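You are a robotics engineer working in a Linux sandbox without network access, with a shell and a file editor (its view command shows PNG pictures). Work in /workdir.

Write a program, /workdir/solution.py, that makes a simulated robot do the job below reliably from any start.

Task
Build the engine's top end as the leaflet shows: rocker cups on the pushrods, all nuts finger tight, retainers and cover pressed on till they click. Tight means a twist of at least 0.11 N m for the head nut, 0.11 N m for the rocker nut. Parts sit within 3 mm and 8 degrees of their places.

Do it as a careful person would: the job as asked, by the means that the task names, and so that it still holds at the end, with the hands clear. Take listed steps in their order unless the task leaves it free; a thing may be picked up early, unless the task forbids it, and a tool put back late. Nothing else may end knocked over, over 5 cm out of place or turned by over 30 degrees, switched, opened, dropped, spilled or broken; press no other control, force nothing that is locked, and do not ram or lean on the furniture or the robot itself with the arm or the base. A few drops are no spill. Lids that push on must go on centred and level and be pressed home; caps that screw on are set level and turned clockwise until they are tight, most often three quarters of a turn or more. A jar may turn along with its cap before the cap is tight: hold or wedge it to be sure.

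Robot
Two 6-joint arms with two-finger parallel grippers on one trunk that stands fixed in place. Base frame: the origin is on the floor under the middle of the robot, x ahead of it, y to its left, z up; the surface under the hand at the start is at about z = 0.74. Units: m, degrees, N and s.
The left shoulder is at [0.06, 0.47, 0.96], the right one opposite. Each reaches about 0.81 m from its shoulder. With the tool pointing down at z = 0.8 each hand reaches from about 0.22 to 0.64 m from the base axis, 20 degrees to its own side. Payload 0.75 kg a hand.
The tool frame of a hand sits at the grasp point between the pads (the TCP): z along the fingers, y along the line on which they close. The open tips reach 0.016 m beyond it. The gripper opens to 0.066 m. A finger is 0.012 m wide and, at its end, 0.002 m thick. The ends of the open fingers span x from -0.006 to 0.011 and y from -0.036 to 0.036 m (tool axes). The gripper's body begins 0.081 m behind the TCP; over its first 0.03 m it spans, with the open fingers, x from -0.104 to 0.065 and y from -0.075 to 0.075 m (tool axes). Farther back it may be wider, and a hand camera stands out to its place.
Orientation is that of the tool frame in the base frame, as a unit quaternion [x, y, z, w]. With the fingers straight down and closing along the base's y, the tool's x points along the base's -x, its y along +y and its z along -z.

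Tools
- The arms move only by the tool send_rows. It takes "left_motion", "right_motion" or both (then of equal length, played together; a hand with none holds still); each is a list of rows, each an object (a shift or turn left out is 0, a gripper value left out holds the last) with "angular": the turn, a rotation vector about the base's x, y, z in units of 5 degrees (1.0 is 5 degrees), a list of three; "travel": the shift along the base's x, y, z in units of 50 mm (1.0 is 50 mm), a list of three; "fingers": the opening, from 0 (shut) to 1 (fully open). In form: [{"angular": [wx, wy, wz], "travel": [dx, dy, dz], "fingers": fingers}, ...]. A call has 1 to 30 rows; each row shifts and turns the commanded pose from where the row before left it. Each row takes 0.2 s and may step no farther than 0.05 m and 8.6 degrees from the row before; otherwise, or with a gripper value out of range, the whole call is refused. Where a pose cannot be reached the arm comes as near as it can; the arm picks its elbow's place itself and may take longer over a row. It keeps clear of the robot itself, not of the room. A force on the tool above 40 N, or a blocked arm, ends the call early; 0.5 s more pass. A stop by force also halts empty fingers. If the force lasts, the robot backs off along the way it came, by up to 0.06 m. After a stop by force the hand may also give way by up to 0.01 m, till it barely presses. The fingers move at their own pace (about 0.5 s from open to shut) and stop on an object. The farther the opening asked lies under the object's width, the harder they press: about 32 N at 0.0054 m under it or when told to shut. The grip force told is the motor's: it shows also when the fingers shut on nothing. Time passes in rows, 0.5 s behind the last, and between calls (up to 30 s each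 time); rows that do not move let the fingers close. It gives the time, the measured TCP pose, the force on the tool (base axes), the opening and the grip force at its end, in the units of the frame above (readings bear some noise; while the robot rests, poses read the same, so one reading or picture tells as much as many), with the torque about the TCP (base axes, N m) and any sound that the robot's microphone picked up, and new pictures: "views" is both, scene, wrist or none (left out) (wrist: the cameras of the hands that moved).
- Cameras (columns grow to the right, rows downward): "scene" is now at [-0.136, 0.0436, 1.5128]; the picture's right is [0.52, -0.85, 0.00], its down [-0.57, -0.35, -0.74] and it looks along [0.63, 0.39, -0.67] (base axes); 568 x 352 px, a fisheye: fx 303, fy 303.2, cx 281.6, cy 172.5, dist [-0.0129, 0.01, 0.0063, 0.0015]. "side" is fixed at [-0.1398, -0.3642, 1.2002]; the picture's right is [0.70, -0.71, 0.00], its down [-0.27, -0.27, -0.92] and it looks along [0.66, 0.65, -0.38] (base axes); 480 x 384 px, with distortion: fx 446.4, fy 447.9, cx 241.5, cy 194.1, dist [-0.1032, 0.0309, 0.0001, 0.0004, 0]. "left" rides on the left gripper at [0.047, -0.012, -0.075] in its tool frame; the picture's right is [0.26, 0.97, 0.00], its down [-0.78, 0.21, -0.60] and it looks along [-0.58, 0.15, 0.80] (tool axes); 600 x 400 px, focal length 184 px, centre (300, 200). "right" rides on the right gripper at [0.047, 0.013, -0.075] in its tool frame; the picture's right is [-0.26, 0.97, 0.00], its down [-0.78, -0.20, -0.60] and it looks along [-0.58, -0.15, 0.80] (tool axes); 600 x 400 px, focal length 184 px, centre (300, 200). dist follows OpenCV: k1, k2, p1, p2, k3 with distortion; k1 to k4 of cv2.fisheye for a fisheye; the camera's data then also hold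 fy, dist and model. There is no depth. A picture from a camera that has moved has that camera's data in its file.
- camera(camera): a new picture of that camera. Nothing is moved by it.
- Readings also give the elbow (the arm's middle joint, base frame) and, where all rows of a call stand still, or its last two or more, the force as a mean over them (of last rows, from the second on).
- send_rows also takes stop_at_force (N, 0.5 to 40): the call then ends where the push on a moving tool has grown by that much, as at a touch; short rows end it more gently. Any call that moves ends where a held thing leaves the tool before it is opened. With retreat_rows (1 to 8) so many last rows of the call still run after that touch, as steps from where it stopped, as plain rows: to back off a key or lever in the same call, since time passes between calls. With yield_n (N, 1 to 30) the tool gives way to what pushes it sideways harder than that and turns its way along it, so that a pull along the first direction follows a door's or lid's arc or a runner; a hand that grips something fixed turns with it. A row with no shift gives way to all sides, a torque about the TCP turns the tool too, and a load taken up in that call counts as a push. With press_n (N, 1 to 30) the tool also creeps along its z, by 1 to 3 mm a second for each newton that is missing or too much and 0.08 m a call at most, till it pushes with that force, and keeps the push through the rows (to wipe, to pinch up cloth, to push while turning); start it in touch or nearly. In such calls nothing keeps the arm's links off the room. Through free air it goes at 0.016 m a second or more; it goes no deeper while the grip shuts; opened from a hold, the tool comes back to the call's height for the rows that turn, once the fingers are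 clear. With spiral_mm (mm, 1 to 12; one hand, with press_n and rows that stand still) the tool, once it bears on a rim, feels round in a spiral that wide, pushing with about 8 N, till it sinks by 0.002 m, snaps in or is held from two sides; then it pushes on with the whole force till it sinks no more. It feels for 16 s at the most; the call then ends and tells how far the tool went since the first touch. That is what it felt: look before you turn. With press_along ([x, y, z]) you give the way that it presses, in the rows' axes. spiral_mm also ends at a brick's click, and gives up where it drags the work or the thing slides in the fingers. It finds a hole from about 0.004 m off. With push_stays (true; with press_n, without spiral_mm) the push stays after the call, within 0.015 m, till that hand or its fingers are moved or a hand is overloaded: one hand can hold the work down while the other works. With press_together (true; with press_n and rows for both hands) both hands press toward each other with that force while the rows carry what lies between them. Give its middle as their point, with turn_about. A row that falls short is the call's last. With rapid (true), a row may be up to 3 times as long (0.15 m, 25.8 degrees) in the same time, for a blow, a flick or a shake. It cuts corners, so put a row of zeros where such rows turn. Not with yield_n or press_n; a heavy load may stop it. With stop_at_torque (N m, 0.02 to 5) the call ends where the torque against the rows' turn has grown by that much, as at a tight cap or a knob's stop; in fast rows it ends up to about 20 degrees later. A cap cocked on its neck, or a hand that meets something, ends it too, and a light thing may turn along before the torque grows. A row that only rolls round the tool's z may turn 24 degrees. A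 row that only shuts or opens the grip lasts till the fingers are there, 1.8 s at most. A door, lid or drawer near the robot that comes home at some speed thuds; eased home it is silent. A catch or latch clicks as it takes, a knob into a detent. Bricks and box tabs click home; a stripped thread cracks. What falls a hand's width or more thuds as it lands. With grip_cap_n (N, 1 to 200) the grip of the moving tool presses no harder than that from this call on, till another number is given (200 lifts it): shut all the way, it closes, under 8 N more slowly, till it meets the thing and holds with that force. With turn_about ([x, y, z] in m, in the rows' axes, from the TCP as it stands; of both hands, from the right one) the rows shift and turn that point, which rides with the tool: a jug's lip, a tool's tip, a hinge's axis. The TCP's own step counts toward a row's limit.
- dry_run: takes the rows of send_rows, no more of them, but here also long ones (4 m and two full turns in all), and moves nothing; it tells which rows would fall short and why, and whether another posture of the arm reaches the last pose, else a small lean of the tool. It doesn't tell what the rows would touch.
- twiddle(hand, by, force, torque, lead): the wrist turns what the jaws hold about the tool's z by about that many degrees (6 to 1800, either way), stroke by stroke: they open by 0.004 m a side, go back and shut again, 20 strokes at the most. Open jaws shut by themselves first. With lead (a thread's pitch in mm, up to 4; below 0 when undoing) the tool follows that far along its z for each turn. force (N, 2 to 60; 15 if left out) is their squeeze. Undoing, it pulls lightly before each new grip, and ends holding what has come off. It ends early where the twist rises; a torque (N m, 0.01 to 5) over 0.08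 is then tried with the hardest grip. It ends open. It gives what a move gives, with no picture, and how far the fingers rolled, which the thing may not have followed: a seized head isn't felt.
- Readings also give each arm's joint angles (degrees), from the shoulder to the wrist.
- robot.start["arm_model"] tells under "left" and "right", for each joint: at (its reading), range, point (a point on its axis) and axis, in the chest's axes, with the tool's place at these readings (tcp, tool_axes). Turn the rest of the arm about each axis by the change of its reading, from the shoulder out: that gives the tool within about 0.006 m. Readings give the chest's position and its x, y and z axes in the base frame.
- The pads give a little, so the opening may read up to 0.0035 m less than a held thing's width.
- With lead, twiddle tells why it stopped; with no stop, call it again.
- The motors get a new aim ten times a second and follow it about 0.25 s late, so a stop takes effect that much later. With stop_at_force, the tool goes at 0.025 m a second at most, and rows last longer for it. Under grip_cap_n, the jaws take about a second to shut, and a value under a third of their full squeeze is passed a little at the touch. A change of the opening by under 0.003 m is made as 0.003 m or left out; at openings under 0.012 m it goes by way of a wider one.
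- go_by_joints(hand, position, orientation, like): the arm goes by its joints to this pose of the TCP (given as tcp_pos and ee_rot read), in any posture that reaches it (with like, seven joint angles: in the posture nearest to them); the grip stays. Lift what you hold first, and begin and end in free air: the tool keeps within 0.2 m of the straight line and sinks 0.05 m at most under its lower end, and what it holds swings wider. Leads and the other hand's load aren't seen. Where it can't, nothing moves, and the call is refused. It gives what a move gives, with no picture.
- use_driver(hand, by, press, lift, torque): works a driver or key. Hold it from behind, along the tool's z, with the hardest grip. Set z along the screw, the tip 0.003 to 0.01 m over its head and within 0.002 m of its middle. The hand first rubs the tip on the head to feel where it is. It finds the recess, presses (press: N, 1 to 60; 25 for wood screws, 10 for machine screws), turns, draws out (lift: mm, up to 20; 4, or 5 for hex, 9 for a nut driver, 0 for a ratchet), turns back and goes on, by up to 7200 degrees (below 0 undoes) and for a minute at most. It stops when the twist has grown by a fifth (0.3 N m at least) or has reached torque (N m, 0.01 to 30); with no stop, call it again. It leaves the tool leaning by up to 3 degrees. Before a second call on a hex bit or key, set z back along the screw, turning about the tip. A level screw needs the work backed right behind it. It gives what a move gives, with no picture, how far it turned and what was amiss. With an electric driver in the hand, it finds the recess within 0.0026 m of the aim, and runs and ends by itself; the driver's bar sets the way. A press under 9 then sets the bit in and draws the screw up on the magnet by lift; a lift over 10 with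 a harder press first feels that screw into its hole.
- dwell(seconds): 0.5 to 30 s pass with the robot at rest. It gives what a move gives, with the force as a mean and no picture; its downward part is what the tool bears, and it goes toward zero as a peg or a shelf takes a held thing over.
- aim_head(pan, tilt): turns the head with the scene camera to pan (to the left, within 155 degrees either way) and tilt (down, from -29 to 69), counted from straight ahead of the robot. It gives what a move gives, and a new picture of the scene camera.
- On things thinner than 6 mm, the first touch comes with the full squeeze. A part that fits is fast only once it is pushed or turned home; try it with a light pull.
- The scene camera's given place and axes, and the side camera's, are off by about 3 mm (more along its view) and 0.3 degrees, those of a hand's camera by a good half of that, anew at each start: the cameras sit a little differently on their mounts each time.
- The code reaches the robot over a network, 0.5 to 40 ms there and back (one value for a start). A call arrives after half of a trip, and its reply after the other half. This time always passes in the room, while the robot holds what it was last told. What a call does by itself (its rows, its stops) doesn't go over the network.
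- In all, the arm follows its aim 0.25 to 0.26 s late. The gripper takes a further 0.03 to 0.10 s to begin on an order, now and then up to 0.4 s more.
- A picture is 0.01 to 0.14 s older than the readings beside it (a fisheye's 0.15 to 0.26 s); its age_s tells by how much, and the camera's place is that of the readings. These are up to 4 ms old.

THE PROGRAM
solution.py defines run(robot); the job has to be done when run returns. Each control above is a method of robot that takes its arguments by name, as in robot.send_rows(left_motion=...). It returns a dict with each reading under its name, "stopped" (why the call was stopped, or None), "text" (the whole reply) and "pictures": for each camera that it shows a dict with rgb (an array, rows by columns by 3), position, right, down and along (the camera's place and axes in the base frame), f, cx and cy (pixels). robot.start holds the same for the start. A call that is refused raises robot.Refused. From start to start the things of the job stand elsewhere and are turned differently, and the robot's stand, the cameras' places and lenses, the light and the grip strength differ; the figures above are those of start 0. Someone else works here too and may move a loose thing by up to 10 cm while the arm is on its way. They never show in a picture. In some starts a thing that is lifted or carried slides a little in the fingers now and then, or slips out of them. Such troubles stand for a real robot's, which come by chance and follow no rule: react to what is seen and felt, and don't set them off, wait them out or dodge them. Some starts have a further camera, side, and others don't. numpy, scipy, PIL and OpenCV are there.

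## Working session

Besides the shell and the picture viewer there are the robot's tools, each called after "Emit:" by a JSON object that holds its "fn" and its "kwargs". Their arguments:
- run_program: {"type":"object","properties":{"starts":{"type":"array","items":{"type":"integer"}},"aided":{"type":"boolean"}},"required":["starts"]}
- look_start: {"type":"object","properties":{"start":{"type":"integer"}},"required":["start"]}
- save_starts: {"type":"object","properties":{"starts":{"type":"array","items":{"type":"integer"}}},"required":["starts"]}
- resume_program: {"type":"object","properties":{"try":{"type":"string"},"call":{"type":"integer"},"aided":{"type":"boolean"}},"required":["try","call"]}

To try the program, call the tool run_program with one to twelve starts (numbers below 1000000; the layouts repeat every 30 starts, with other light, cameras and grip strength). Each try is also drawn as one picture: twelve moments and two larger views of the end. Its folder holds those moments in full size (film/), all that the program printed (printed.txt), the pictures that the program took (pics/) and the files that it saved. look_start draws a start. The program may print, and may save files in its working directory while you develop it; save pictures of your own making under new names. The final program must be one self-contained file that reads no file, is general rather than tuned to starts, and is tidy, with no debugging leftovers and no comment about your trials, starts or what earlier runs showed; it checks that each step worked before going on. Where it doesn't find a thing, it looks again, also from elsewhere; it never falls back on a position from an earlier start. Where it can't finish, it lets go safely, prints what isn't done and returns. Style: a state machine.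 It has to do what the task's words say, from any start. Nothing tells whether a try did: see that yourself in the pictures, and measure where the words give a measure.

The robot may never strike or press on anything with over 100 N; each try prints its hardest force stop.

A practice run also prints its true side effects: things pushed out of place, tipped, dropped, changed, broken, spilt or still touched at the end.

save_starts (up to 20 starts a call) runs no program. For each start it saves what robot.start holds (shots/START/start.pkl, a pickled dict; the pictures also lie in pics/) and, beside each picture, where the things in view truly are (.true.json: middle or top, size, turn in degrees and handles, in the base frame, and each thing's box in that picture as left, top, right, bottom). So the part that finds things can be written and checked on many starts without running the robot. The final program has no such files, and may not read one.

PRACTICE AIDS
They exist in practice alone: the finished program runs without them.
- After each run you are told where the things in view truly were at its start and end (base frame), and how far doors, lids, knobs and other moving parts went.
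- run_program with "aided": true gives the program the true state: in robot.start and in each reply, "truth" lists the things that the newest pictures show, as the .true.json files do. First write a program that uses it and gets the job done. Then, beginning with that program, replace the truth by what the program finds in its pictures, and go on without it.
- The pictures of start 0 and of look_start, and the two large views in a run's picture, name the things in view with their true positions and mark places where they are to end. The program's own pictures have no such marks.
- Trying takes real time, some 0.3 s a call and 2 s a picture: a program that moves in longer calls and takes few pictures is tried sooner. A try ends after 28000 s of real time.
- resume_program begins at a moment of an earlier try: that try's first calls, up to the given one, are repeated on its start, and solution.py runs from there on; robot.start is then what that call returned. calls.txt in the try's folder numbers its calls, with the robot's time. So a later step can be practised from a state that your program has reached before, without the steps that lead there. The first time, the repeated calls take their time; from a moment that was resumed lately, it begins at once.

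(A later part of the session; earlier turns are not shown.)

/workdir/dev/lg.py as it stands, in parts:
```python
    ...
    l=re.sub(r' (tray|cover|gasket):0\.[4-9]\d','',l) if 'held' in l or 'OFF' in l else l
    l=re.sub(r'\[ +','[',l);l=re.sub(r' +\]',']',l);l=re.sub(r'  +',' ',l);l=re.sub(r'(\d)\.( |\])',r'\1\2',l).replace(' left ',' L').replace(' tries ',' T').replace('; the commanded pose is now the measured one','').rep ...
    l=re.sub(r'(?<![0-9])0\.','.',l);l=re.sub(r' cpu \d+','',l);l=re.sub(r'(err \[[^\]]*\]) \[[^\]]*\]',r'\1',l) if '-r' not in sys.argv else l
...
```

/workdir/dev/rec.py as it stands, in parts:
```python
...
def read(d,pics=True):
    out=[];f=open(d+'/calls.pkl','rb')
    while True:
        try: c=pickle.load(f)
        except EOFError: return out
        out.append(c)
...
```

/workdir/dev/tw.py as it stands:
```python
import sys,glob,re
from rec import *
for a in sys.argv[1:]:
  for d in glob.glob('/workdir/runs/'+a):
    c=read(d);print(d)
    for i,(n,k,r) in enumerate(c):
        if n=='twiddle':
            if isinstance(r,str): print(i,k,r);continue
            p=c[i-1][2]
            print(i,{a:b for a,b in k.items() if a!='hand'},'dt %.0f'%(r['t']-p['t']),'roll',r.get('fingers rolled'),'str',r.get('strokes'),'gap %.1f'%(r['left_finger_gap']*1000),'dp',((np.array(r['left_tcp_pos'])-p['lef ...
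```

```bash
cd /workdir/dev; sed -i "s/p=c\[i-1\]\[2\]/p=next(x[2] for x in c[i-1::-1] if isinstance(x[2],dict) and 't' in x[2] and 'left_tcp_pos' in x[2])/" tw.py; python3 tw.py '025_start1' '02[0-4]_*' '01*' | sed "s/'by': //;s/'lead': //;s/'torque': //;s/the twist at the wrist rose to the torque asked for/TIGHT/" | cut -c1-230
```

```text
/workdir/runs/025_start1
93 {900, 1.25, 0.2} dt 58 roll 900.0 str 7 gap 21.2 dp [-1.1  0.  -2. ] q6 2>4 | None | None
97 {900, 1.25, 0.2} dt 58 roll 900.0 str 7 gap 21.2 dp [-1.2 -0.5 -3.3] q6 5>8 | None | None
101 {900, 1.25, 0.2} dt 48 roll 388.0 str 5 gap 20.8 dp [-1.3  0.3 -6.9] q6 8>137 | it turns too hard, or the strokes slip, at about 0.19 N m | None
105 {900, 1.25, 0.2} dt 18 roll 81.0 str 2 gap 0.0 dp [-13.2  -6.6  -3. ] q6 137>37 | the grip shut on nothing | None
113 {900, 1.25, 0.2} dt 23 roll 101.0 str 3 gap 41.2 dp [-1.2  2.5  1.3] q6 -6>-80 | TIGHT | None
127 {900, 1.25, 0.2} dt 61 roll 870.0 str 6 gap 40.4 dp [ 1.3 -0.2  1.7] q6 2>-146 | None | None
131 {900, 1.25, 0.2} dt 64 roll 900.0 str 5 gap 21.2 dp [-1.3 -0.7 -5.5] q6 -146>-144 | None | None
134 {900, 1.25, 0.2} dt 66 roll 489.0 str 4 gap 62.0 dp [-4.4  3.4 -0.9] q6 -144>-23 | None | None
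139 {900, 1.25, 0.2} dt 60 roll 239.0 str 4 gap 65.6 dp [-0.8 -6.3  5.4] q6 -23>-82 | TIGHT | None
154 {900, 1.25, 0.2} dt 58 roll 900.0 str 7 gap 20.4 dp [ 0.1 -0.3 -0.5] q6 -3>0 | None | None
158 {900, 1.25, 0.2} dt 67 roll 900.0 str 6 gap 21.2 dp [ 0.4  1.1 -7.4] q6 0>123 | None | None
162 {900, 1.25, 0.2} dt 27 roll 301.0 str 4 gap 20.8 dp [ 0.1 -0.2 -0.1] q6 124>-39 | it turns too hard, or the strokes slip, at about 0.18 N m | None
165 {900, 1.25, 0.2} dt 43 roll 367.0 str 4 gap 0.0 dp [-12.9  19.3  -4.2] q6 -39>-84 | the grip shut on nothing | None
175 {900, 1.25, 0.2} dt 3 roll 0.0 str 0 gap 0.0 dp [ 0.4 -0.3  0.3] q6 -84>-84 | the jaws are shut, and hold nothing | None
185 {900, 1.25, 0.2} dt 26 roll 96.0 str 3 gap 6.4 dp [7.4 5.7 6.8] q6 -13>-118 | the grip shut on nothing | None
193 {900, 1.25, 0.2} dt 20 roll 78.0 str 2 gap 8.0 dp [8.4 4.8 4.9] q6 -18>-128 | the grip shut on nothing | None
201 {900, 1.25, 0.2} dt 26 roll 96.0 str 3 gap 6.4 dp [8.  5.  5.2] q6 -19>-120 | the grip shut on nothing | None
210 {900, 1.25, 0.2} dt 21 roll 82.0 str 2 gap 0.0 dp [-7.3 18.6 -4.7] q6 38>-82 | the grip shut on nothing | None
219 {900, 1.25, 0.2} dt 30 roll 325.0 str 4 gap 20.8 dp [-0.5 -0.1 -0.3] q6 7>-144 | TIGHT | None
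237 {900, 1.25, 0.2} dt 59 roll 900.0 str 7 gap 20.4 dp [ 0.4 -0.1  2.6] q6 -0>2 | None | None
241 {900, 1.25, 0.2} dt 64 roll 690.0 str 4 gap 65.6 dp [ 6.   2.  -4.3] q6 2>-156 | None | None
245 {900, 1.25, 0.2} dt 70 roll 469.0 str 7 gap 40.8 dp [-0.4  0.1 -2.8] q6 -156>54 | it turns too hard, or the strokes slip, at about 0.16 N m | None
248 {900, 1.25, 0.2} dt 99 roll 323.0 str 7 gap 0.0 dp [  5.1 -12.8   3.2] q6 54>127 | the grip shut on nothing | None
254 {900, 1.25, 0.2} dt 25 roll 105.0 str 2 gap 0.0 dp [-10.1  -8.7  -0.2] q6 126>62 | the grip shut on nothing | None
262 {900, 1.25, 0.2} dt 17 roll 91.0 str 3 gap 20.8 dp [12.3  8.5  4.2] q6 -17>-147 | it turns too hard, or the strokes slip, at about 0.10 N m | None
269 {900, 1.25, 0.2} dt 18 roll 84.0 str 3 gap 20.8 dp [13.2  7.   4. ] q6 -19>-154 | it turns too hard, or the strokes slip, at about 0.15 N m | None
277 {900, 1.25, 0.2} dt 26 roll 82.0 str 3 gap 0.0 dp [8.8 7.5 7.2] q6 -17>-119 | the grip shut on nothing | None
285 {900, 1.25, 0.2} dt 19 roll 79.0 str 2 gap 0.0 dp [10.3  7.5  5.9] q6 -18>-128 | the grip shut on nothing | None
293 {900, 1.25, 0.2} dt 18 roll 80.0 str 2 gap 0.0 dp [10.3  7.4  5.9] q6 -18>-129 | the grip shut on nothing | None
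301 {900, 1.25, 0.2} dt 17 roll 91.0 str 3 gap 20.8 dp [12.3  7.4  3.5] q6 -19>-144 | it turns too hard, or the strokes slip, at about 0.11 N m | None
/workdir/runs/023_start0
/workdir/runs/024_start1
/workdir/runs/020_start0
/workdir/runs/024_start2
/workdir/runs/021_start0
/workdir/runs/022_start0
6 {1440, 1.0, 0.2} dt 61 roll 1050.0 str 7 gap 22.3 dp [ 0.3 -1.2  0. ] q6 -4>-150 | None | None
8 {720, 1.0, 0.2} dt 48 roll 720.0 str 5 gap 22.3 dp [-0.4  0.3 -3.1] q6 -150>-148 | None | None
10 {720, 1.0, 0.2} dt 52 roll 488.0 str 5 gap 42.1 dp [ 0.7  1.4 -2.3] q6 -148>-84 | TIGHT | None
18 {1440, 1.0, 0.2} dt 60 roll 1050.0 str 7 gap 22.3 dp [ 0.8 -1.  -2.4] q6 1>-146 | None | None
20 {720, 1.0, 0.2} dt 47 roll 720.0 str 5 gap 22.3 dp [ 0.6  1.1 -2.5] q6 -146>-144 | None | None
22 {720, 1.0, 0.2} dt 62 roll 512.0 str 6 gap 42.1 dp [ 0.7 -3.8  7. ] q6 -144>-71 | TIGHT | None
/workdir/runs/015_start0
16 {360, 1.25, 0.15} dt 2 roll 0.0 str 0 gap 0.0 dp [0.5 0.  0. ] q6 3>3 | the jaws are shut, and hold nothing | None
19 {360, 1.25, 0.15} dt 2 roll 0.0 str 0 gap 0.0 dp [ 0.7 -0.1  0.3] q6 3>3 | the jaws are shut, and hold nothing | None
22 {360, 1.25, 0.15} dt 2 roll 0.0 str 0 gap 0.0 dp [0.5 0.  0.1] q6 3>3 | the jaws are shut, and hold nothing | None
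25 {360, 1.25, 0.15} dt 2 roll 0.0 str 0 gap 0.0 dp [ 0.2 -0.1  0.3] q6 3>3 | the jaws are shut, and hold nothing | None
/workdir/runs/017_start0
2 {720, 1.25, 0.15} dt 54 roll 720.0 str 6 gap 20.9 dp [-2.4  2.1 -6.6] q6 2>94 | None | None
4 {720, 1.25, 0.15} dt 40 roll 720.0 str 5 gap 23.4 dp [-2.3 -1.8 -2.3] q6 94>-84 | None | None
6 {360, 1.25, 0.15} dt 27 roll 360.0 str 3 gap 21.6 dp [ 0.   1.2 -0.8] q6 -84>-84 | None | None
8 {360, 1.25, 0.15} dt 35 roll 322.0 str 4 gap 21.2 dp [ 1.  -0.5  0.3] q6 -84>-26 | TIGHT | None
10 {180, 1.25, 0.15} dt 18 roll 79.0 str 2 gap 0.0 dp [10.5  6.9  6.9] q6 -26>-126 | the grip shut on nothing | None
/workdir/runs/019_start0
/workdir/runs/018_start0
/workdir/runs/011_start0
/workdir/runs/014_start0
/workdir/runs/012_start0
/workdir/runs/016_start0
17 {360, 1.25, 0.15} dt 27 roll 360.0 str 4 gap 21.2 dp [-4.6  0.7 -5.4] q6 2>4 | None | None
20 {360, 1.25, 0.15} dt 28 roll 360.0 str 4 gap 21.6 dp [ 1.7 -0.2 -0.4] q6 4>5 | None | None
23 {360, 1.25, 0.15} dt 27 roll 360.0 str 4 gap 21.2 dp [-1.7  0.2 -1.3] q6 5>7 | None | None
26 {360, 1.25, 0.15} dt 27 roll 360.0 str 4 gap 21.2 dp [-0.3  0.1 -1.9] q6 7>8 | None | None
/workdir/runs/010_start0
/workdir/runs/013_start0
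```

```bash
cd /workdir/dev; python3 - <<'E'
from rec import *
c=read('/workdir/runs/025_start1')
last={}
for i,(n,k,r) in enumerate(c):
    if isinstance(r,dict) and r.get('truth') and i>88:
        for t in r['truth']:
            if 'nut' in t['name'] and t['centre'][2]>.85 and 'rocker' not in t['name']:
                key=(round(t['centre'][0],2),round(t['centre'][1],2))
                v=(t['centre'],t.get('yaw'))
                if last.get(t['name'])!=v: print(i,t['name'],v,t.get('tilt'));last[t['name']]=v
print([t for t in c[300][2]['truth'] if 'nut' in t['name']][:2] if c[300][2].get('truth') else '')
E
sed -n 1,12p /workdir/runs/025_start1/printed.txt
```

```text
89 head nut ([0.411, 0.392, 0.893], -70.0) 2
90 head nut ([0.413, 0.394, 0.877], -70.0) 0
91 head nut ([0.412, 0.394, 0.878], -70.0) 1
92 head nut ([0.412, 0.394, 0.872], -70.0) 0
93 head nut ([0.412, 0.394, 0.869], 114.0) 0
97 head nut ([0.412, 0.394, 0.866], -63.0) 0
101 head nut ([0.412, 0.394, 0.865], -78.0) 0
113 head nut ([0.412, 0.394, 0.865], -88.0) 0
122 head nut ([0.499, 0.286, 0.894], -80.0) 3
123 head nut ([0.412, 0.394, 0.865], -88.0) 0
123 head nut ([0.498, 0.285, 0.874], -80.0) 2
124 head nut ([0.412, 0.394, 0.865], -88.0) 0
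124 head nut ([0.497, 0.287, 0.875], -79.0) 2
125 head nut ([0.412, 0.394, 0.865], -88.0) 0
125 head nut ([0.499, 0.286, 0.878], -79.0) 2
126 head nut ([0.412, 0.394, 0.865], -88.0) 0
126 head nut ([0.498, 0.286, 0.872], -79.0) 0
127 head nut ([0.412, 0.394, 0.865], -88.0) 0
127 head nut ([0.498, 0.286, 0.869], 132.0) 0
128 head nut ([0.412, 0.394, 0.865], -88.0) 0
128 head nut ([0.498, 0.286, 0.869], 132.0) 0
129 head nut ([0.412, 0.394, 0.865], -88.0) 0
129 head nut ([0.498, 0.286, 0.869], 132.0) 0
130 head nut ([0.412, 0.394, 0.865], -88.0) 0
130 head nut ([0.498, 0.286, 0.869], 132.0) 0
131 head nut ([0.412, 0.394, 0.865], -88.0) 0
131 head nut ([0.498, 0.286, 0.866], -46.0) 0
132 head nut ([0.412, 0.394, 0.865], -88.0) 0
132 head nut ([0.498, 0.286, 0.866], -46.0) 0
133 head nut ([0.412, 0.394, 0.865], -88.0) 0
133 head nut ([0.498, 0.286, 0.866], -46.0) 0
134 head nut ([0.412, 0.394, 0.865], -88.0) 0
134 head nut ([0.498, 0.286, 0.865], -84.0) 0
135 head nut ([0.412, 0.394, 0.865], -88.0) 0
135 head nut ([0.498, 0.286, 0.865], -84.0) 0
136 head nut ([0.412, 0.394, 0.865], -88.0) 0
136 head nut ([0.498, 0.286, 0.865], -84.0) 0
137 head nut ([0.412, 0.394, 0.865], -88.0) 0
137 head nut ([0.498, 0.286, 0.865], -84.0) 0
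138 head nut ([0.412, 0.394, 0.865], -88.0) 0
138 head nut ([0.498, 0.286, 0.865], -84.0) 0
139 head nut ([0.412, 0.394, 0.865], -88.0) 0
139 head nut ([0.498, 0.286, 0.865], -93.0) 0
140 head nut ([0.412, 0.394, 0.865], -88.0) 0
140 head nut ([0.498, 0.286, 0.865], -93.0) 0
141 head nut ([0.412, 0.394, 0.865], -88.0) 0
141 head nut ([0.498, 0.286, 0.865], -93.0) 0
142 head nut ([0.412, 0.394, 0.865], -88.0) 0
142 head nut ([0.498, 0.286, 0.865], -93.0) 0
143 head nut ([0.412, 0.394, 0.865], -88.0) 0
143 head nut ([0.498, 0.286, 0.865], -93.0) 0
144 head nut ([0.412, 0.394, 0.865], -88.0) 0
144 head nut ([0.498, 0.286, 0.865], -93.0) 0
145 head nut ([0.412, 0.394, 0.865], -88.0) 0
145 head nut ([0.498, 0.286, 0.865], -93.0) 0
146 head nut ([0.412, 0.394, 0.865], -88.0) 0
146 head nut ([0.498, 0.286, 0.865], -93.0) 0
147 head nut ([0.412, 0.394, 0.865], -88.0) 0
147 head nut ([0.498, 0.286, 0.865], -93.0) 0
148 head nut ([0.412, 0.394, 0.865], -88.0) 0
148 head nut ([0.498, 0.286, 0.865], -93.0) 0
149 head nut ([0.412, 0.394, 0.865], -88.0) 0
149 head nut ([0.498, 0.286, 0.865], -93.0) 0
149 head nut ([0.413, 0.286, 0.895], -90.0) 1
150 head nut ([0.412, 0.394, 0.865], -88.0) 0
150 head nut ([0.498, 0.286, 0.865], -93.0) 0
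150 head nut ([0.413, 0.286, 0.875], -90.0) 1
151 head nut ([0.412, 0.394, 0.865], -88.0) 0
151 head nut ([0.498, 0.286, 0.865], -93.0) 0
151 head nut ([0.413, 0.287, 0.876], -90.0) 1
152 head nut ([0.412, 0.394, 0.865], -88.0) 0
152 head nut ([0.498, 0.286, 0.865], -93.0) 0
152 head nut ([0.413, 0.286, 0.876], -90.0) 1
153 head nut ([0.412, 0.394, 0.865], -88.0) 0
153 head nut ([0.498, 0.286, 0.865], -93.0) 0
153 head nut ([0.412, 0.286, 0.872], -90.0) 0
154 head nut ([0.412, 0.394, 0.865], -88.0) 0
154 head nut ([0.498, 0.286, 0.865], -93.0) 0
154 head nut ([0.412, 0.286, 0.869], 94.0) 0
155 head nut ([0.412, 0.394, 0.865], -88.0) 0
155 head nut ([0.498, 0.286, 0.865], -93.0) 0
155 head nut ([0.412, 0.286, 0.869], 94.0) 0
156 head nut ([0.412, 0.394, 0.865], -88.0) 0
156 head nut ([0.498, 0.286, 0.865], -93.0) 0
156 head nut ([0.412, 0.286, 0.869], 94.0) 0
157 head nut ([0.412, 0.394, 0.865], -88.0) 0
157 head nut ([0.498, 0.286, 0.865], -93.0) 0
157 head nut ([0.412, 0.286, 0.869], 94.0) 0
158 head nut ([0.412, 0.394, 0.865], -88.0) 0
158 head nut ([0.498, 0.286, 0.865], -93.0) 0
158 head nut ([0.412, 0.286, 0.866], -83.0) 0
159 head nut ([0.412, 0.394, 0.865], -88.0) 0
159 head nut ([0.498, 0.286, 0.865], -93.0) 0
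159 head nut ([0.412, 0.286, 0.866], -83.0) 0
160 head nut ([0.412, 0.394, 0.865], -88.0) 0
160 head nut ([0.498, 0.286, 0.865], -93.0) 0
160 head nut ([0.412, 0.286, 0.866], -83.0) 0
161 head nut ([0.412, 0.394, 0.865], -88.0) 0
161 head nut ([0.498, 0.286, 0.865], -93.0) 0
161 head nut ([0.412, 0.286, 0.866], -83.0) 0
162 head nut ([0.412, 0.394, 0.865], -88.0) 0
162 head nut ([0.498, 0.286, 0.865], -92.0) 0
162 head nut ([0.412, 0.286, 0.865], -105.0) 0
163 head nut ([0.412, 0.394, 0.865], -88.0) 0
163 head nut ([0.498, 0.286, 0.865], -92.0) 0
163 head nut ([0.412, 0.286, 0.865], -105.0) 0
164 head nut ([0.412, 0.394, 0.865], -88.0) 0
164 head nut ([0.498, 0.286, 0.865], -92.0) 0
164 head nut ([0.412, 0.286, 0.865], -105.0) 0
165 head nut ([0.412, 0.394, 0.865], -88.0) 0
165 head nut ([0.498, 0.286, 0.865], -92.0) 0
165 head nut ([0.412, 0.286, 0.865], -95.0) 0
166 head nut ([0.412, 0.394, 0.865], -88.0) 0
166 head nut ([0.498, 0.286, 0.865], -92.0) 0
166 head nut ([0.412, 0.286, 0.865], -95.0) 0
167 head nut ([0.412, 0.394, 0.865], -88.0) 0
167 head nut ([0.498, 0.286, 0.865], -92.0) 0
167 head nut ([0.412, 0.286, 0.865], -97.0) 0
168 head nut ([0.412, 0.394, 0.865], -88.0) 0
168 head nut ([0.498, 0.286, 0.865], -92.0) 0
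168 head nut ([0.412, 0.286, 0.865], -97.0) 0
169 head nut ([0.412, 0.394, 0.865], -88.0) 0
169 head nut ([0.498, 0.286, 0.865], -92.0) 0
169 head nut ([0.412, 0.286, 0.865], -99.0) 0
170 head nut ([0.412, 0.394, 0.865], -88.0) 0
170 head nut ([0.498, 0.286, 0.865], -92.0) 0
170 head nut ([0.412, 0.286, 0.865], -99.0) 0
171 head nut ([0.412, 0.394, 0.865], -88.0) 0
171 head nut ([0.498, 0.286, 0.865], -92.0) 0
171 head nut ([0.412, 0.286, 0.865], -99.0) 0
172 head nut ([0.412, 0.394, 0.865], -88.0) 0
172 head nut ([0.498, 0.286, 0.865], -92.0) 0
172 head nut ([0.412, 0.286, 0.865], -100.0) 0
173 head nut ([0.412, 0.394, 0.865], -88.0) 0
173 head nut ([0.498, 0.286, 0.865], -92.0) 0
173 head nut ([0.412, 0.286, 0.865], -100.0) 0
174 head nut ([0.412, 0.394, 0.865], -88.0) 0
174 head nut ([0.498, 0.286, 0.865], -92.0) 0
174 head nut ([0.412, 0.286, 0.865], -100.0) 0
175 head nut ([0.412, 0.394, 0.865], -88.0) 0
175 head nut ([0.498, 0.286, 0.865], -92.0) 0
175 head nut ([0.412, 0.286, 0.865], -100.0) 0
176 head nut ([0.412, 0.394, 0.865], -88.0) 0
176 head nut ([0.498, 0.286, 0.865], -92.0) 0
176 head nut ([0.412, 0.286, 0.865], -100.0) 0
177 head nut ([0.412, 0.394, 0.865], -88.0) 0
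177 head nut ([0.498, 0.286, 0.865], -92.0) 0
177 head nut ([0.412, 0.286, 0.865], -100.0) 0
178 head nut ([0.412, 0.394, 0.865], -88.0) 0
178 head nut ([0.498, 0.286, 0.865], -92.0) 0
178 head nut ([0.412, 0.286, 0.865], -100.0) 0
179 head nut ([0.412, 0.394, 0.865], -88.0) 0
179 head nut ([0.498, 0.286, 0.865], -92.0) 0
179 head nut ([0.412, 0.286, 0.865], -100.0) 0
180 head nut ([0.412, 0.394, 0.865], -88.0) 0
180 head nut ([0.498, 0.286, 0.865], -92.0) 0
180 head nut ([0.412, 0.286, 0.865], -100.0) 0
181 head nut ([0.412, 0.394, 0.865], -88.0) 0
181 head nut ([0.498, 0.286, 0.865], -92.0) 0
181 head nut ([0.412, 0.286, 0.865], -100.0) 0
182 head nut ([0.412, 0.394, 0.865], -88.0) 0
182 head nut ([0.498, 0.286, 0.865], -92.0) 0
182 head nut ([0.412, 0.286, 0.865], -100.0) 0
183 head nut ([0.412, 0.394, 0.865], -88.0) 0
183 head nut ([0.498, 0.286, 0.865], -92.0) 0
183 head nut ([0.412, 0.286, 0.865], -100.0) 0
184 head nut ([0.412, 0.394, 0.865], -88.0) 0
184 head nut ([0.498, 0.286, 0.865], -92.0) 0
184 head nut ([0.412, 0.286, 0.865], -100.0) 0
185 head nut ([0.412, 0.394, 0.865], -88.0) 0
185 head nut ([0.498, 0.286, 0.865], -92.0) 0
185 head nut ([0.412, 0.286, 0.865], -105.0) 0
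186 head nut ([0.412, 0.394, 0.865], -88.0) 0
186 head nut ([0.498, 0.286, 0.865], -92.0) 0
186 head nut ([0.412, 0.286, 0.865], -105.0) 0
187 head nut ([0.412, 0.394, 0.865], -88.0) 0
187 head nut ([0.498, 0.286, 0.865], -92.0) 0
187 head nut ([0.412, 0.286, 0.865], -105.0) 0
188 head nut ([0.412, 0.394, 0.865], -88.0) 0
188 head nut ([0.498, 0.286, 0.865], -92.0) 0
188 head nut ([0.412, 0.286, 0.865], -105.0) 0
189 head nut ([0.412, 0.394, 0.865], -88.0) 0
189 head nut ([0.498, 0.286, 0.865], -92.0) 0
189 head nut ([0.412, 0.286, 0.865], -105.0) 0
190 head nut ([0.412, 0.394, 0.865], -88.0) 0
190 head nut ([0.498, 0.286, 0.865], -92.0) 0
190 head nut ([0.412, 0.286, 0.865], -105.0) 0
191 head nut ([0.412, 0.394, 0.865], -88.0) 0
191 head nut ([0.498, 0.286, 0.865], -92.0) 0
191 head nut ([0.412, 0.286, 0.865], -105.0) 0
192 head nut ([0.412, 0.394, 0.865], -88.0) 0
192 head nut ([0.498, 0.286, 0.865], -92.0) 0
192 head nut ([0.412, 0.286, 0.865], -105.0) 0
193 head nut ([0.412, 0.394, 0.865], -88.0) 0
193 head nut ([0.498, 0.286, 0.865], -92.0) 0
193 head nut ([0.412, 0.286, 0.865], -106.0) 0
194 head nut ([0.412, 0.394, 0.865], -88.0) 0
194 head nut ([0.498, 0.286, 0.865], -92.0) 0
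194 head nut ([0.412, 0.286, 0.865], -106.0) 0
195 head nut ([0.412, 0.394, 0.865], -88.0) 0
195 head nut ([0.498, 0.286, 0.865], -92.0) 0
195 head nut ([0.412, 0.286, 0.865], -106.0) 0
196 head nut ([0.412, 0.394, 0.865], -88.0) 0
196 head nut ([0.498, 0.286, 0.865], -92.0) 0
196 head nut ([0.412, 0.286, 0.865], -106.0) 0
197 head nut ([0.412, 0.394, 0.865], -88.0) 0
197 head nut ([0.498, 0.286, 0.865], -92.0) 0
197 head nut ([0.412, 0.286, 0.865], -106.0) 0
198 head nut ([0.412, 0.394, 0.865], -88.0) 0
198 head nut ([0.498, 0.286, 0.865], -92.0) 0
198 head nut ([0.412, 0.286, 0.865], -106.0) 0
199 head nut ([0.412, 0.394, 0.865], -88.0) 0
199 head nut ([0.498, 0.286, 0.865], -92.0) 0
199 head nut ([0.412, 0.286, 0.865], -106.0) 0
200 head nut ([0.412, 0.394, 0.865], -88.0) 0
200 head nut ([0.498, 0.286, 0.865], -92.0) 0
200 head nut ([0.412, 0.286, 0.865], -106.0) 0
201 head nut ([0.412, 0.394, 0.865], -88.0) 0
201 head nut ([0.498, 0.286, 0.865], -92.0) 0
201 head nut ([0.412, 0.286, 0.865], -109.0) 0
202 head nut ([0.412, 0.394, 0.865], -88.0) 0
202 head nut ([0.498, 0.286, 0.865], -92.0) 0
202 head nut ([0.412, 0.286, 0.865], -109.0) 0
203 head nut ([0.412, 0.394, 0.865], -88.0) 0
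203 head nut ([0.498, 0.286, 0.865], -92.0) 0
203 head nut ([0.412, 0.286, 0.865], -109.0) 0
204 head nut ([0.412, 0.394, 0.865], -88.0) 0
204 head nut ([0.498, 0.286, 0.865], -92.0) 0
204 head nut ([0.412, 0.286, 0.865], -109.0) 0
205 head nut ([0.412, 0.394, 0.865], -88.0) 0
205 head nut ([0.498, 0.286, 0.865], -92.0) 0
205 head nut ([0.412, 0.286, 0.865], -109.0) 0
206 head nut ([0.412, 0.394, 0.865], -88.0) 0
206 head nut ([0.498, 0.286, 0.865], -92.0) 0
206 head nut ([0.412, 0.286, 0.865], -109.0) 0
207 head nut ([0.412, 0.394, 0.865], -88.0) 0
207 head nut ([0.498, 0.286, 0.865], -92.0) 0
207 head nut ([0.412, 0.286, 0.865], -109.0) 0
208 head nut ([0.412, 0.394, 0.865], -88.0) 0
208 head nut ([0.498, 0.286, 0.865], -92.0) 0
208 head nut ([0.412, 0.286, 0.865], -109.0) 0
209 head nut ([0.412, 0.394, 0.865], -88.0) 0
209 head nut ([0.498, 0.286, 0.865], -92.0) 0
209 head nut ([0.412, 0.286, 0.865], -109.0) 0
210 head nut ([0.412, 0.394, 0.865], -88.0) 0
210 head nut ([0.498, 0.286, 0.865], -92.0) 0
210 head nut ([0.412, 0.286, 0.865], -77.0) 0
211 head nut ([0.412, 0.394, 0.865], -88.0) 0
211 head nut ([0.498, 0.286, 0.865], -92.0) 0
211 head nut ([0.412, 0.286, 0.865], -77.0) 0
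212 head nut ([0.412, 0.394, 0.865], -88.0) 0
212 head nut ([0.498, 0.286, 0.865], -92.0) 0
212 head nut ([0.412, 0.286, 0.865], -81.0) 0
213 head nut ([0.412, 0.394, 0.865], -88.0) 0
213 head nut ([0.498, 0.286, 0.865], -92.0) 0
213 head nut ([0.412, 0.286, 0.865], -81.0) 0
214 head nut ([0.412, 0.394, 0.865], -88.0) 0
214 head nut ([0.498, 0.286, 0.865], -92.0) 0
214 head nut ([0.412, 0.286, 0.865], -81.0) 0
215 head nut ([0.412, 0.394, 0.865], -88.0) 0
215 head nut ([0.498, 0.286, 0.865], -92.0) 0
215 head nut ([0.412, 0.286, 0.865], -81.0) 0
216 head nut ([0.412, 0.394, 0.865], -88.0) 0
216 head nut ([0.498, 0.286, 0.865], -92.0) 0
216 head nut ([0.412, 0.286, 0.865], -81.0) 0
217 head nut ([0.412, 0.394, 0.865], -88.0) 0
217 head nut ([0.498, 0.286, 0.865], -92.0) 0
217 head nut ([0.412, 0.286, 0.865], -81.0) 0
218 head nut ([0.412, 0.394, 0.865], -88.0) 0
218 head nut ([0.498, 0.286, 0.865], -92.0) 0
218 head nut ([0.412, 0.286, 0.865], -81.0) 0
219 head nut ([0.412, 0.394, 0.865], -88.0) 0
219 head nut ([0.498, 0.286, 0.865], -92.0) 0
219 head nut ([0.412, 0.286, 0.865], -111.0) 0
220 head nut ([0.412, 0.394, 0.865], -88.0) 0
220 head nut ([0.498, 0.286, 0.865], -92.0) 0
220 head nut ([0.412, 0.286, 0.865], -111.0) 0
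221 head nut ([0.412, 0.394, 0.865], -88.0) 0
221 head nut ([0.498, 0.286, 0.865], -92.0) 0
221 head nut ([0.412, 0.286, 0.865], -111.0) 0
222 head nut ([0.412, 0.394, 0.865], -88.0) 0
222 head nut ([0.498, 0.286, 0.865], -92.0) 0
222 head nut ([0.412, 0.286, 0.865], -111.0) 0
223 head nut ([0.412, 0.394, 0.865], -88.0) 0
223 head nut ([0.498, 0.286, 0.865], -92.0) 0
223 head nut ([0.412, 0.286, 0.865], -111.0) 0
224 head nut ([0.412, 0.394, 0.865], -88.0) 0
224 head nut ([0.498, 0.286, 0.865], -92.0) 0
224 head nut ([0.412, 0.286, 0.865], -111.0) 0
225 head nut ([0.412, 0.394, 0.865], -88.0) 0
225 head nut ([0.498, 0.286, 0.865], -92.0) 0
225 head nut ([0.412, 0.286, 0.865], -111.0) 0
226 head nut ([0.412, 0.394, 0.865], -88.0) 0
226 head nut ([0.498, 0.286, 0.865], -92.0) 0
226 head nut ([0.412, 0.286, 0.865], -111.0) 0
227 head nut ([0.412, 0.394, 0.865], -88.0) 0
227 head nut ([0.498, 0.286, 0.865], -92.0) 0
227 head nut ([0.412, 0.286, 0.865], -111.0) 0
228 head nut ([0.412, 0.394, 0.865], -88.0) 0
228 head nut ([0.498, 0.286, 0.865], -92.0) 0
228 head nut ([0.412, 0.286, 0.865], -111.0) 0
229 head nut ([0.412, 0.394, 0.865], -88.0) 0
229 head nut ([0.498, 0.286, 0.865], -92.0) 0
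229 head nut ([0.412, 0.286, 0.865], -111.0) 0
229 head nut ([0.497, 0.397, 0.899], -70.0) 1
230 head nut ([0.412, 0.394, 0.865], -88.0) 0
230 head nut ([0.498, 0.286, 0.865], -92.0) 0
230 head nut ([0.412, 0.286, 0.865], -111.0) 0
230 head nut ([0.498, 0.397, 0.894], -70.0) 1
231 head nut ([0.412, 0.394, 0.865], -88.0) 0
231 head nut ([0.498, 0.286, 0.865], -92.0) 0
231 head nut ([0.412, 0.286, 0.865], -111.0) 0
231 head nut ([0.499, 0.395, 0.875], -70.0) 1
232 head nut ([0.412, 0.394, 0.865], -88.0) 0
232 head nut ([0.498, 0.286, 0.865], -92.0) 0
232 head nut ([0.412, 0.286, 0.865], -111.0) 0
232 head nut ([0.496, 0.394, 0.874], -70.0) 1
233 head nut ([0.412, 0.394, 0.865], -88.0) 0
233 head nut ([0.498, 0.286, 0.865], -92.0) 0
233 head nut ([0.412, 0.286, 0.865], -111.0) 0
233 head nut ([0.498, 0.393, 0.876], -70.0) 1
234 head nut ([0.412, 0.394, 0.865], -88.0) 0
234 head nut ([0.498, 0.286, 0.865], -92.0) 0
234 head nut ([0.412, 0.286, 0.865], -111.0) 0
234 head nut ([0.498, 0.393, 0.876], -70.0) 1
235 head nut ([0.412, 0.394, 0.865], -88.0) 0
235 head nut ([0.498, 0.286, 0.865], -92.0) 0
235 head nut ([0.412, 0.286, 0.865], -111.0) 0
235 head nut ([0.497, 0.394, 0.875], -70.0) 1
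236 head nut ([0.412, 0.394, 0.865], -88.0) 0
236 head nut ([0.498, 0.286, 0.865], -92.0) 0
236 head nut ([0.412, 0.286, 0.865], -111.0) 0
236 head nut ([0.498, 0.394, 0.872], -70.0) 0
237 head nut ([0.412, 0.394, 0.865], -88.0) 0
237 head nut ([0.498, 0.286, 0.865], -92.0) 0
237 head nut ([0.412, 0.286, 0.865], -111.0) 0
237 head nut ([0.498, 0.394, 0.869], 113.0) 0
238 head nut ([0.412, 0.394, 0.865], -88.0) 0
238 head nut ([0.498, 0.286, 0.865], -92.0) 0
238 head nut ([0.412, 0.286, 0.865], -111.0) 0
238 head nut ([0.498, 0.394, 0.869], 113.0) 0
239 head nut ([0.412, 0.394, 0.865], -88.0) 0
239 head nut ([0.498, 0.286, 0.865], -92.0) 0
239 head nut ([0.412, 0.286, 0.865], -111.0) 0
239 head nut ([0.498, 0.394, 0.869], 113.0) 0
240 head nut ([0.412, 0.394, 0.865], -88.0) 0
240 head nut ([0.498, 0.286, 0.865], -92.0) 0
240 head nut ([0.412, 0.286, 0.865], -111.0) 0
240 head nut ([0.498, 0.394, 0.869], 113.0) 0
241 head nut ([0.412, 0.394, 0.865], -88.0) 0
241 head nut ([0.498, 0.286, 0.865], -92.0) 0
241 head nut ([0.412, 0.286, 0.865], -111.0) 0
241 head nut ([0.498, 0.394, 0.867], 149.0) 0
242 head nut ([0.412, 0.394, 0.865], -88.0) 0
242 head nut ([0.498, 0.286, 0.865], -92.0) 0
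242 head nut ([0.412, 0.286, 0.865], -111.0) 0
242 head nut ([0.498, 0.394, 0.867], 149.0) 0
243 head nut ([0.412, 0.394, 0.865], -88.0) 0
243 head nut ([0.498, 0.286, 0.865], -92.0) 0
243 head nut ([0.412, 0.286, 0.865], -111.0) 0
243 head nut ([0.498, 0.394, 0.867], 149.0) 0
244 head nut ([0.412, 0.394, 0.865], -88.0) 0
244 head nut ([0.498, 0.286, 0.865], -92.0) 0
244 head nut ([0.412, 0.286, 0.865], -111.0) 0
244 head nut ([0.498, 0.394, 0.867], 149.0) 0
245 head nut ([0.412, 0.394, 0.865], -88.0) 0
245 head nut ([0.498, 0.286, 0.865], -92.0) 0
245 head nut ([0.412, 0.286, 0.865], -111.0) 0
245 head nut ([0.498, 0.394, 0.865], -76.0) 0
246 head nut ([0.412, 0.394, 0.865], -88.0) 0
246 head nut ([0.498, 0.286, 0.865], -92.0) 0
246 head nut ([0.412, 0.286, 0.865], -111.0) 0
246 head nut ([0.498, 0.394, 0.865], -76.0) 0
247 head nut ([0.412, 0.394, 0.865], -88.0) 0
247 head nut ([0.498, 0.286, 0.865], -92.0) 0
247 head nut ([0.412, 0.286, 0.865], -111.0) 0
247 head nut ([0.498, 0.394, 0.865], -76.0) 0
248 head nut ([0.412, 0.394, 0.865], -88.0) 0
248 head nut ([0.498, 0.286, 0.865], -92.0) 0
248 head nut ([0.412, 0.286, 0.865], -111.0) 0
248 head nut ([0.498, 0.394, 0.865], -87.0) 0
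249 head nut ([0.412, 0.394, 0.865], -88.0) 0
249 head nut ([0.498, 0.286, 0.865], -92.0) 0
249 head nut ([0.412, 0.286, 0.865], -111.0) 0
249 head nut ([0.498, 0.394, 0.865], -87.0) 0
250 head nut ([0.412, 0.394, 0.865], -88.0) 0
250 head nut ([0.498, 0.286, 0.865], -92.0) 0
250 head nut ([0.412, 0.286, 0.865], -111.0) 0
250 head nut ([0.498, 0.394, 0.865], -87.0) 0
251 head nut ([0.412, 0.394, 0.865], -88.0) 0
251 head nut ([0.498, 0.286, 0.865], -92.0) 0
251 head nut ([0.412, 0.286, 0.865], -111.0) 0
251 head nut ([0.498, 0.394, 0.865], -87.0) 0
252 head nut ([0.412, 0.394, 0.865], -88.0) 0
252 head nut ([0.498, 0.286, 0.865], -92.0) 0
252 head nut ([0.412, 0.286, 0.865], -111.0) 0
252 head nut ([0.498, 0.394, 0.865], -87.0) 0
253 head nut ([0.412, 0.394, 0.865], -88.0) 0
253 head nut ([0.498, 0.286, 0.865], -92.0) 0
253 head nut ([0.412, 0.286, 0.865], -111.0) 0
253 head nut ([0.498, 0.394, 0.865], -87.0) 0
254 head nut ([0.412, 0.394, 0.865], -88.0) 0
254 head nut ([0.498, 0.286, 0.865], -92.0) 0
254 head nut ([0.412, 0.286, 0.865], -111.0) 0
254 head nut ([0.498, 0.394, 0.865], -87.0) 0
255 head nut ([0.412, 0.394, 0.865], -88.0) 0
255 head nut ([0.498, 0.286, 0.865], -92.0) 0
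255 head nut ([0.412, 0.286, 0.865], -111.0) 0
255 head nut ([0.498, 0.394, 0.865], -87.0) 0
256 head nut ([0.412, 0.394, 0.865], -88.0) 0
256 head nut ([0.498, 0.286, 0.865], -92.0) 0
256 head nut ([0.412, 0.286, 0.865], -111.0) 0
256 head nut ([0.498, 0.394, 0.865], -87.0) 0
257 head nut ([0.412, 0.394, 0.865], -88.0) 0
257 head nut ([0.498, 0.286, 0.865], -92.0) 0
257 head nut ([0.412, 0.286, 0.865], -111.0) 0
257 head nut ([0.498, 0.394, 0.865], -87.0) 0
258 head nut ([0.412, 0.394, 0.865], -88.0) 0
258 head nut ([0.498, 0.286, 0.865], -92.0) 0
258 head nut ([0.412, 0.286, 0.865], -111.0) 0
258 head nut ([0.498, 0.394, 0.865], -87.0) 0
259 head nut ([0.412, 0.394, 0.865], -88.0) 0
259 head nut ([0.498, 0.286, 0.865], -92.0) 0
259 head nut ([0.412, 0.286, 0.865], -111.0) 0
259 head nut ([0.498, 0.394, 0.865], -87.0) 0
260 head nut ([0.412, 0.394, 0.865], -88.0) 0
260 head nut ([0.498, 0.286, 0.865], -92.0) 0
260 head nut ([0.412, 0.286, 0.865], -111.0) 0
260 head nut ([0.498, 0.394, 0.865], -87.0) 0
261 head nut ([0.412, 0.394, 0.865], -88.0) 0
261 head nut ([0.498, 0.286, 0.865], -92.0) 0
261 head nut ([0.412, 0.286, 0.865], -111.0) 0
261 head nut ([0.498, 0.394, 0.865], -87.0) 0
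262 head nut ([0.412, 0.394, 0.865], -88.0) 0
262 head nut ([0.498, 0.286, 0.865], -92.0) 0
262 head nut ([0.412, 0.286, 0.865], -111.0) 0
262 head nut ([0.498, 0.394, 0.865], -88.0) 0
263 head nut ([0.412, 0.394, 0.865], -88.0) 0
263 head nut ([0.498, 0.286, 0.865], -92.0) 0
263 head nut ([0.412, 0.286, 0.865], -111.0) 0
263 head nut ([0.498, 0.394, 0.865], -88.0) 0
264 head nut ([0.412, 0.394, 0.865], -88.0) 0
264 head nut ([0.498, 0.286, 0.865], -92.0) 0
264 head nut ([0.412, 0.286, 0.865], -111.0) 0
264 head nut ([0.498, 0.394, 0.865], -88.0) 0
265 head nut ([0.412, 0.394, 0.865], -88.0) 0
265 head nut ([0.498, 0.286, 0.865], -92.0) 0
265 head nut ([0.412, 0.286, 0.865], -111.0) 0
265 head nut ([0.498, 0.394, 0.865], -88.0) 0
266 head nut ([0.412, 0.394, 0.865], -88.0) 0
266 head nut ([0.498, 0.286, 0.865], -92.0) 0
266 head nut ([0.412, 0.286, 0.865], -111.0) 0
266 head nut ([0.498, 0.394, 0.865], -88.0) 0
267 head nut ([0.412, 0.394, 0.865], -88.0) 0
267 head nut ([0.498, 0.286, 0.865], -92.0) 0
267 head nut ([0.412, 0.286, 0.865], -111.0) 0
267 head nut ([0.498, 0.394, 0.865], -88.0) 0
268 head nut ([0.412, 0.394, 0.865], -88.0) 0
268 head nut ([0.498, 0.286, 0.865], -92.0) 0
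268 head nut ([0.412, 0.286, 0.865], -111.0) 0
268 head nut ([0.498, 0.394, 0.865], -88.0) 0
269 head nut ([0.412, 0.394, 0.865], -88.0) 0
269 head nut ([0.498, 0.286, 0.865], -92.0) 0
269 head nut ([0.412, 0.286, 0.865], -111.0) 0
269 head nut ([0.498, 0.394, 0.865], -87.0) 0
270 head nut ([0.412, 0.394, 0.865], -88.0) 0
270 head nut ([0.498, 0.286, 0.865], -92.0) 0
270 head nut ([0.412, 0.286, 0.865], -111.0) 0
270 head nut ([0.498, 0.394, 0.865], -87.0) 0
271 head nut ([0.412, 0.394, 0.865], -88.0) 0
271 head nut ([0.498, 0.286, 0.865], -92.0) 0
271 head nut ([0.412, 0.286, 0.865], -111.0) 0
271 head nut ([0.498, 0.394, 0.865], -87.0) 0
272 head nut ([0.412, 0.394, 0.865], -88.0) 0
272 head nut ([0.498, 0.286, 0.865], -92.0) 0
272 head nut ([0.412, 0.286, 0.865], -111.0) 0
272 head nut ([0.498, 0.394, 0.865], -87.0) 0
273 head nut ([0.412, 0.394, 0.865], -88.0) 0
273 head nut ([0.498, 0.286, 0.865], -92.0) 0
273 head nut ([0.412, 0.286, 0.865], -111.0) 0
273 head nut ([0.498, 0.394, 0.865], -87.0) 0
274 head nut ([0.412, 0.394, 0.865], -88.0) 0
274 head nut ([0.498, 0.286, 0.865], -92.0) 0
274 head nut ([0.412, 0.286, 0.865], -111.0) 0
274 head nut ([0.498, 0.394, 0.865], -87.0) 0
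275 head nut ([0.412, 0.394, 0.865], -88.0) 0
275 head nut ([0.498, 0.286, 0.865], -92.0) 0
275 head nut ([0.412, 0.286, 0.865], -111.0) 0
275 head nut ([0.498, 0.394, 0.865], -87.0) 0
276 head nut ([0.412, 0.394, 0.865], -88.0) 0
276 head nut ([0.498, 0.286, 0.865], -92.0) 0
276 head nut ([0.412, 0.286, 0.865], -111.0) 0
276 head nut ([0.498, 0.394, 0.865], -87.0) 0
277 head nut ([0.412, 0.394, 0.865], -88.0) 0
277 head nut ([0.498, 0.286, 0.865], -92.0) 0
277 head nut ([0.412, 0.286, 0.865], -111.0) 0
277 head nut ([0.498, 0.394, 0.865], -88.0) 0
278 head nut ([0.412, 0.394, 0.865], -88.0) 0
278 head nut ([0.498, 0.286, 0.865], -92.0) 0
278 head nut ([0.412, 0.286, 0.865], -111.0) 0
278 head nut ([0.498, 0.394, 0.865], -88.0) 0
279 head nut ([0.412, 0.394, 0.865], -88.0) 0
279 head nut ([0.498, 0.286, 0.865], -92.0) 0
279 head nut ([0.412, 0.286, 0.865], -111.0) 0
279 head nut ([0.498, 0.394, 0.865], -88.0) 0
280 head nut ([0.412, 0.394, 0.865], -88.0) 0
280 head nut ([0.498, 0.286, 0.865], -92.0) 0
280 head nut ([0.412, 0.286, 0.865], -111.0) 0
280 head nut ([0.498, 0.394, 0.865], -88.0) 0
281 head nut ([0.412, 0.394, 0.865], -88.0) 0
281 head nut ([0.498, 0.286, 0.865], -92.0) 0
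281 head nut ([0.412, 0.286, 0.865], -111.0) 0
281 head nut ([0.498, 0.394, 0.865], -88.0) 0
282 head nut ([0.412, 0.394, 0.865], -88.0) 0
282 head nut ([0.498, 0.286, 0.865], -92.0) 0
282 head nut ([0.412, 0.286, 0.865], -111.0) 0
282 head nut ([0.498, 0.394, 0.865], -88.0) 0
283 head nut ([0.412, 0.394, 0.865], -88.0) 0
283 head nut ([0.498, 0.286, 0.865], -92.0) 0
283 head nut ([0.412, 0.286, 0.865], -111.0) 0
283 head nut ([0.498, 0.394, 0.865], -88.0) 0
284 head nut ([0.412, 0.394, 0.865], -88.0) 0
284 head nut ([0.498, 0.286, 0.865], -92.0) 0
284 head nut ([0.412, 0.286, 0.865], -111.0) 0
284 head nut ([0.498, 0.394, 0.865], -88.0) 0
285 head nut ([0.412, 0.394, 0.865], -88.0) 0
285 head nut ([0.498, 0.286, 0.865], -92.0) 0
285 head nut ([0.412, 0.286, 0.865], -111.0) 0
285 head nut ([0.498, 0.394, 0.865], -88.0) 0
286 head nut ([0.412, 0.394, 0.865], -88.0) 0
286 head nut ([0.498, 0.286, 0.865], -92.0) 0
286 head nut ([0.412, 0.286, 0.865], -111.0) 0
286 head nut ([0.498, 0.394, 0.865], -88.0) 0
287 head nut ([0.412, 0.394, 0.865], -88.0) 0
287 head nut ([0.498, 0.286, 0.865], -92.0) 0
287 head nut ([0.412, 0.286, 0.865], -111.0) 0
287 head nut ([0.498, 0.394, 0.865], -88.0) 0
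288 head nut ([0.412, 0.394, 0.865], -88.0) 0
288 head nut ([0.498, 0.286, 0.865], -92.0) 0
288 head nut ([0.412, 0.286, 0.865], -111.0) 0
288 head nut ([0.498, 0.394, 0.865], -88.0) 0
289 head nut ([0.412, 0.394, 0.865], -88.0) 0
289 head nut ([0.498, 0.286, 0.865], -92.0) 0
289 head nut ([0.412, 0.286, 0.865], -111.0) 0
289 head nut ([0.498, 0.394, 0.865], -88.0) 0
290 head nut ([0.412, 0.394, 0.865], -88.0) 0
290 head nut ([0.498, 0.286, 0.865], -92.0) 0
290 head nut ([0.412, 0.286, 0.865], -111.0) 0
290 head nut ([0.498, 0.394, 0.865], -88.0) 0
291 head nut ([0.412, 0.394, 0.865], -88.0) 0
291 head nut ([0.498, 0.286, 0.865], -92.0) 0
291 head nut ([0.412, 0.286, 0.865], -111.0) 0
291 head nut ([0.498, 0.394, 0.865], -88.0) 0
292 head nut ([0.412, 0.394, 0.865], -88.0) 0
292 head nut ([0.498, 0.286, 0.865], -92.0) 0
292 head nut ([0.412, 0.286, 0.865], -111.0) 0
292 head nut ([0.498, 0.394, 0.865], -88.0) 0
293 head nut ([0.412, 0.394, 0.865], -88.0) 0
293 head nut ([0.498, 0.286, 0.865], -92.0) 0
293 head nut ([0.412, 0.286, 0.865], -111.0) 0
293 head nut ([0.498, 0.394, 0.865], -88.0) 0
294 head nut ([0.412, 0.394, 0.865], -88.0) 0
294 head nut ([0.498, 0.286, 0.865], -92.0) 0
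294 head nut ([0.412, 0.286, 0.865], -111.0) 0
294 head nut ([0.498, 0.394, 0.865], -88.0) 0
295 head nut ([0.412, 0.394, 0.865], -88.0) 0
295 head nut ([0.498, 0.286, 0.865], -92.0) 0
295 head nut ([0.412, 0.286, 0.865], -111.0) 0
295 head nut ([0.498, 0.394, 0.865], -88.0) 0
296 head nut ([0.412, 0.394, 0.865], -88.0) 0
296 head nut ([0.498, 0.286, 0.865], -92.0) 0
296 head nut ([0.412, 0.286, 0.865], -111.0) 0
296 head nut ([0.498, 0.394, 0.865], -88.0) 0
297 head nut ([0.412, 0.394, 0.865], -88.0) 0
297 head nut ([0.498, 0.286, 0.865], -92.0) 0
297 head nut ([0.412, 0.286, 0.865], -111.0) 0
297 head nut ([0.498, 0.394, 0.865], -88.0) 0
298 head nut ([0.412, 0.394, 0.865], -88.0) 0
298 head nut ([0.498, 0.286, 0.865], -92.0) 0
298 head nut ([0.412, 0.286, 0.865], -111.0) 0
298 head nut ([0.498, 0.394, 0.865], -88.0) 0
299 head nut ([0.412, 0.394, 0.865], -88.0) 0
299 head nut ([0.498, 0.286, 0.865], -92.0) 0
299 head nut ([0.412, 0.286, 0.865], -111.0) 0
299 head nut ([0.498, 0.394, 0.865], -88.0) 0
300 head nut ([0.412, 0.394, 0.865], -88.0) 0
300 head nut ([0.498, 0.286, 0.865], -92.0) 0
300 head nut ([0.412, 0.286, 0.865], -111.0) 0
300 head nut ([0.498, 0.394, 0.865], -88.0) 0
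301 head nut ([0.412, 0.394, 0.865], -88.0) 0
301 head nut ([0.498, 0.286, 0.865], -92.0) 0
301 head nut ([0.412, 0.286, 0.865], -111.0) 0
301 head nut ([0.498, 0.394, 0.865], -88.0) 0
302 head nut ([0.412, 0.394, 0.865], -88.0) 0
302 head nut ([0.498, 0.286, 0.865], -92.0) 0
302 head nut ([0.412, 0.286, 0.865], -111.0) 0
302 head nut ([0.498, 0.394, 0.865], -88.0) 0
303 head nut ([0.412, 0.394, 0.865], -88.0) 0
303 head nut ([0.498, 0.286, 0.865], -92.0) 0
303 head nut ([0.412, 0.286, 0.865], -111.0) 0
303 head nut ([0.498, 0.394, 0.865], -88.0) 0
304 head nut ([0.412, 0.394, 0.865], -88.0) 0
304 head nut ([0.498, 0.286, 0.865], -92.0) 0
304 head nut ([0.412, 0.286, 0.865], -111.0) 0
304 head nut ([0.498, 0.394, 0.865], -88.0) 0
305 head nut ([0.412, 0.394, 0.865], -88.0) 0
305 head nut ([0.498, 0.286, 0.865], -92.0) 0
305 head nut ([0.412, 0.286, 0.865], -111.0) 0
305 head nut ([0.498, 0.394, 0.865], -88.0) 0
306 head nut ([0.412, 0.394, 0.865], -88.0) 0
306 head nut ([0.498, 0.286, 0.865], -92.0) 0
306 head nut ([0.412, 0.286, 0.865], -111.0) 0
306 head nut ([0.498, 0.394, 0.865], -88.0) 0
[{'name': 'head nut', 'centre': [0.412, 0.394, 0.865], 'size': [0.017, 0.017, 0.022], 'yaw': -88.0, 'tilt': 0, 'foot_top_z': [0.854, 0.876]}, {'name': 'head nut', 'centre': [0.498, 0.286, 0.865], 'size': [0.017, 0.017, 0.022], 'yaw': -92.0, 'tilt': 0, 'foot_top_z': [0.854, 0.876]}]
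Not done: head nut, spring, spring, retainer, retainer, pushrod, pushrod, rocker, rocker, rocker nut, rocker nut, cover
```

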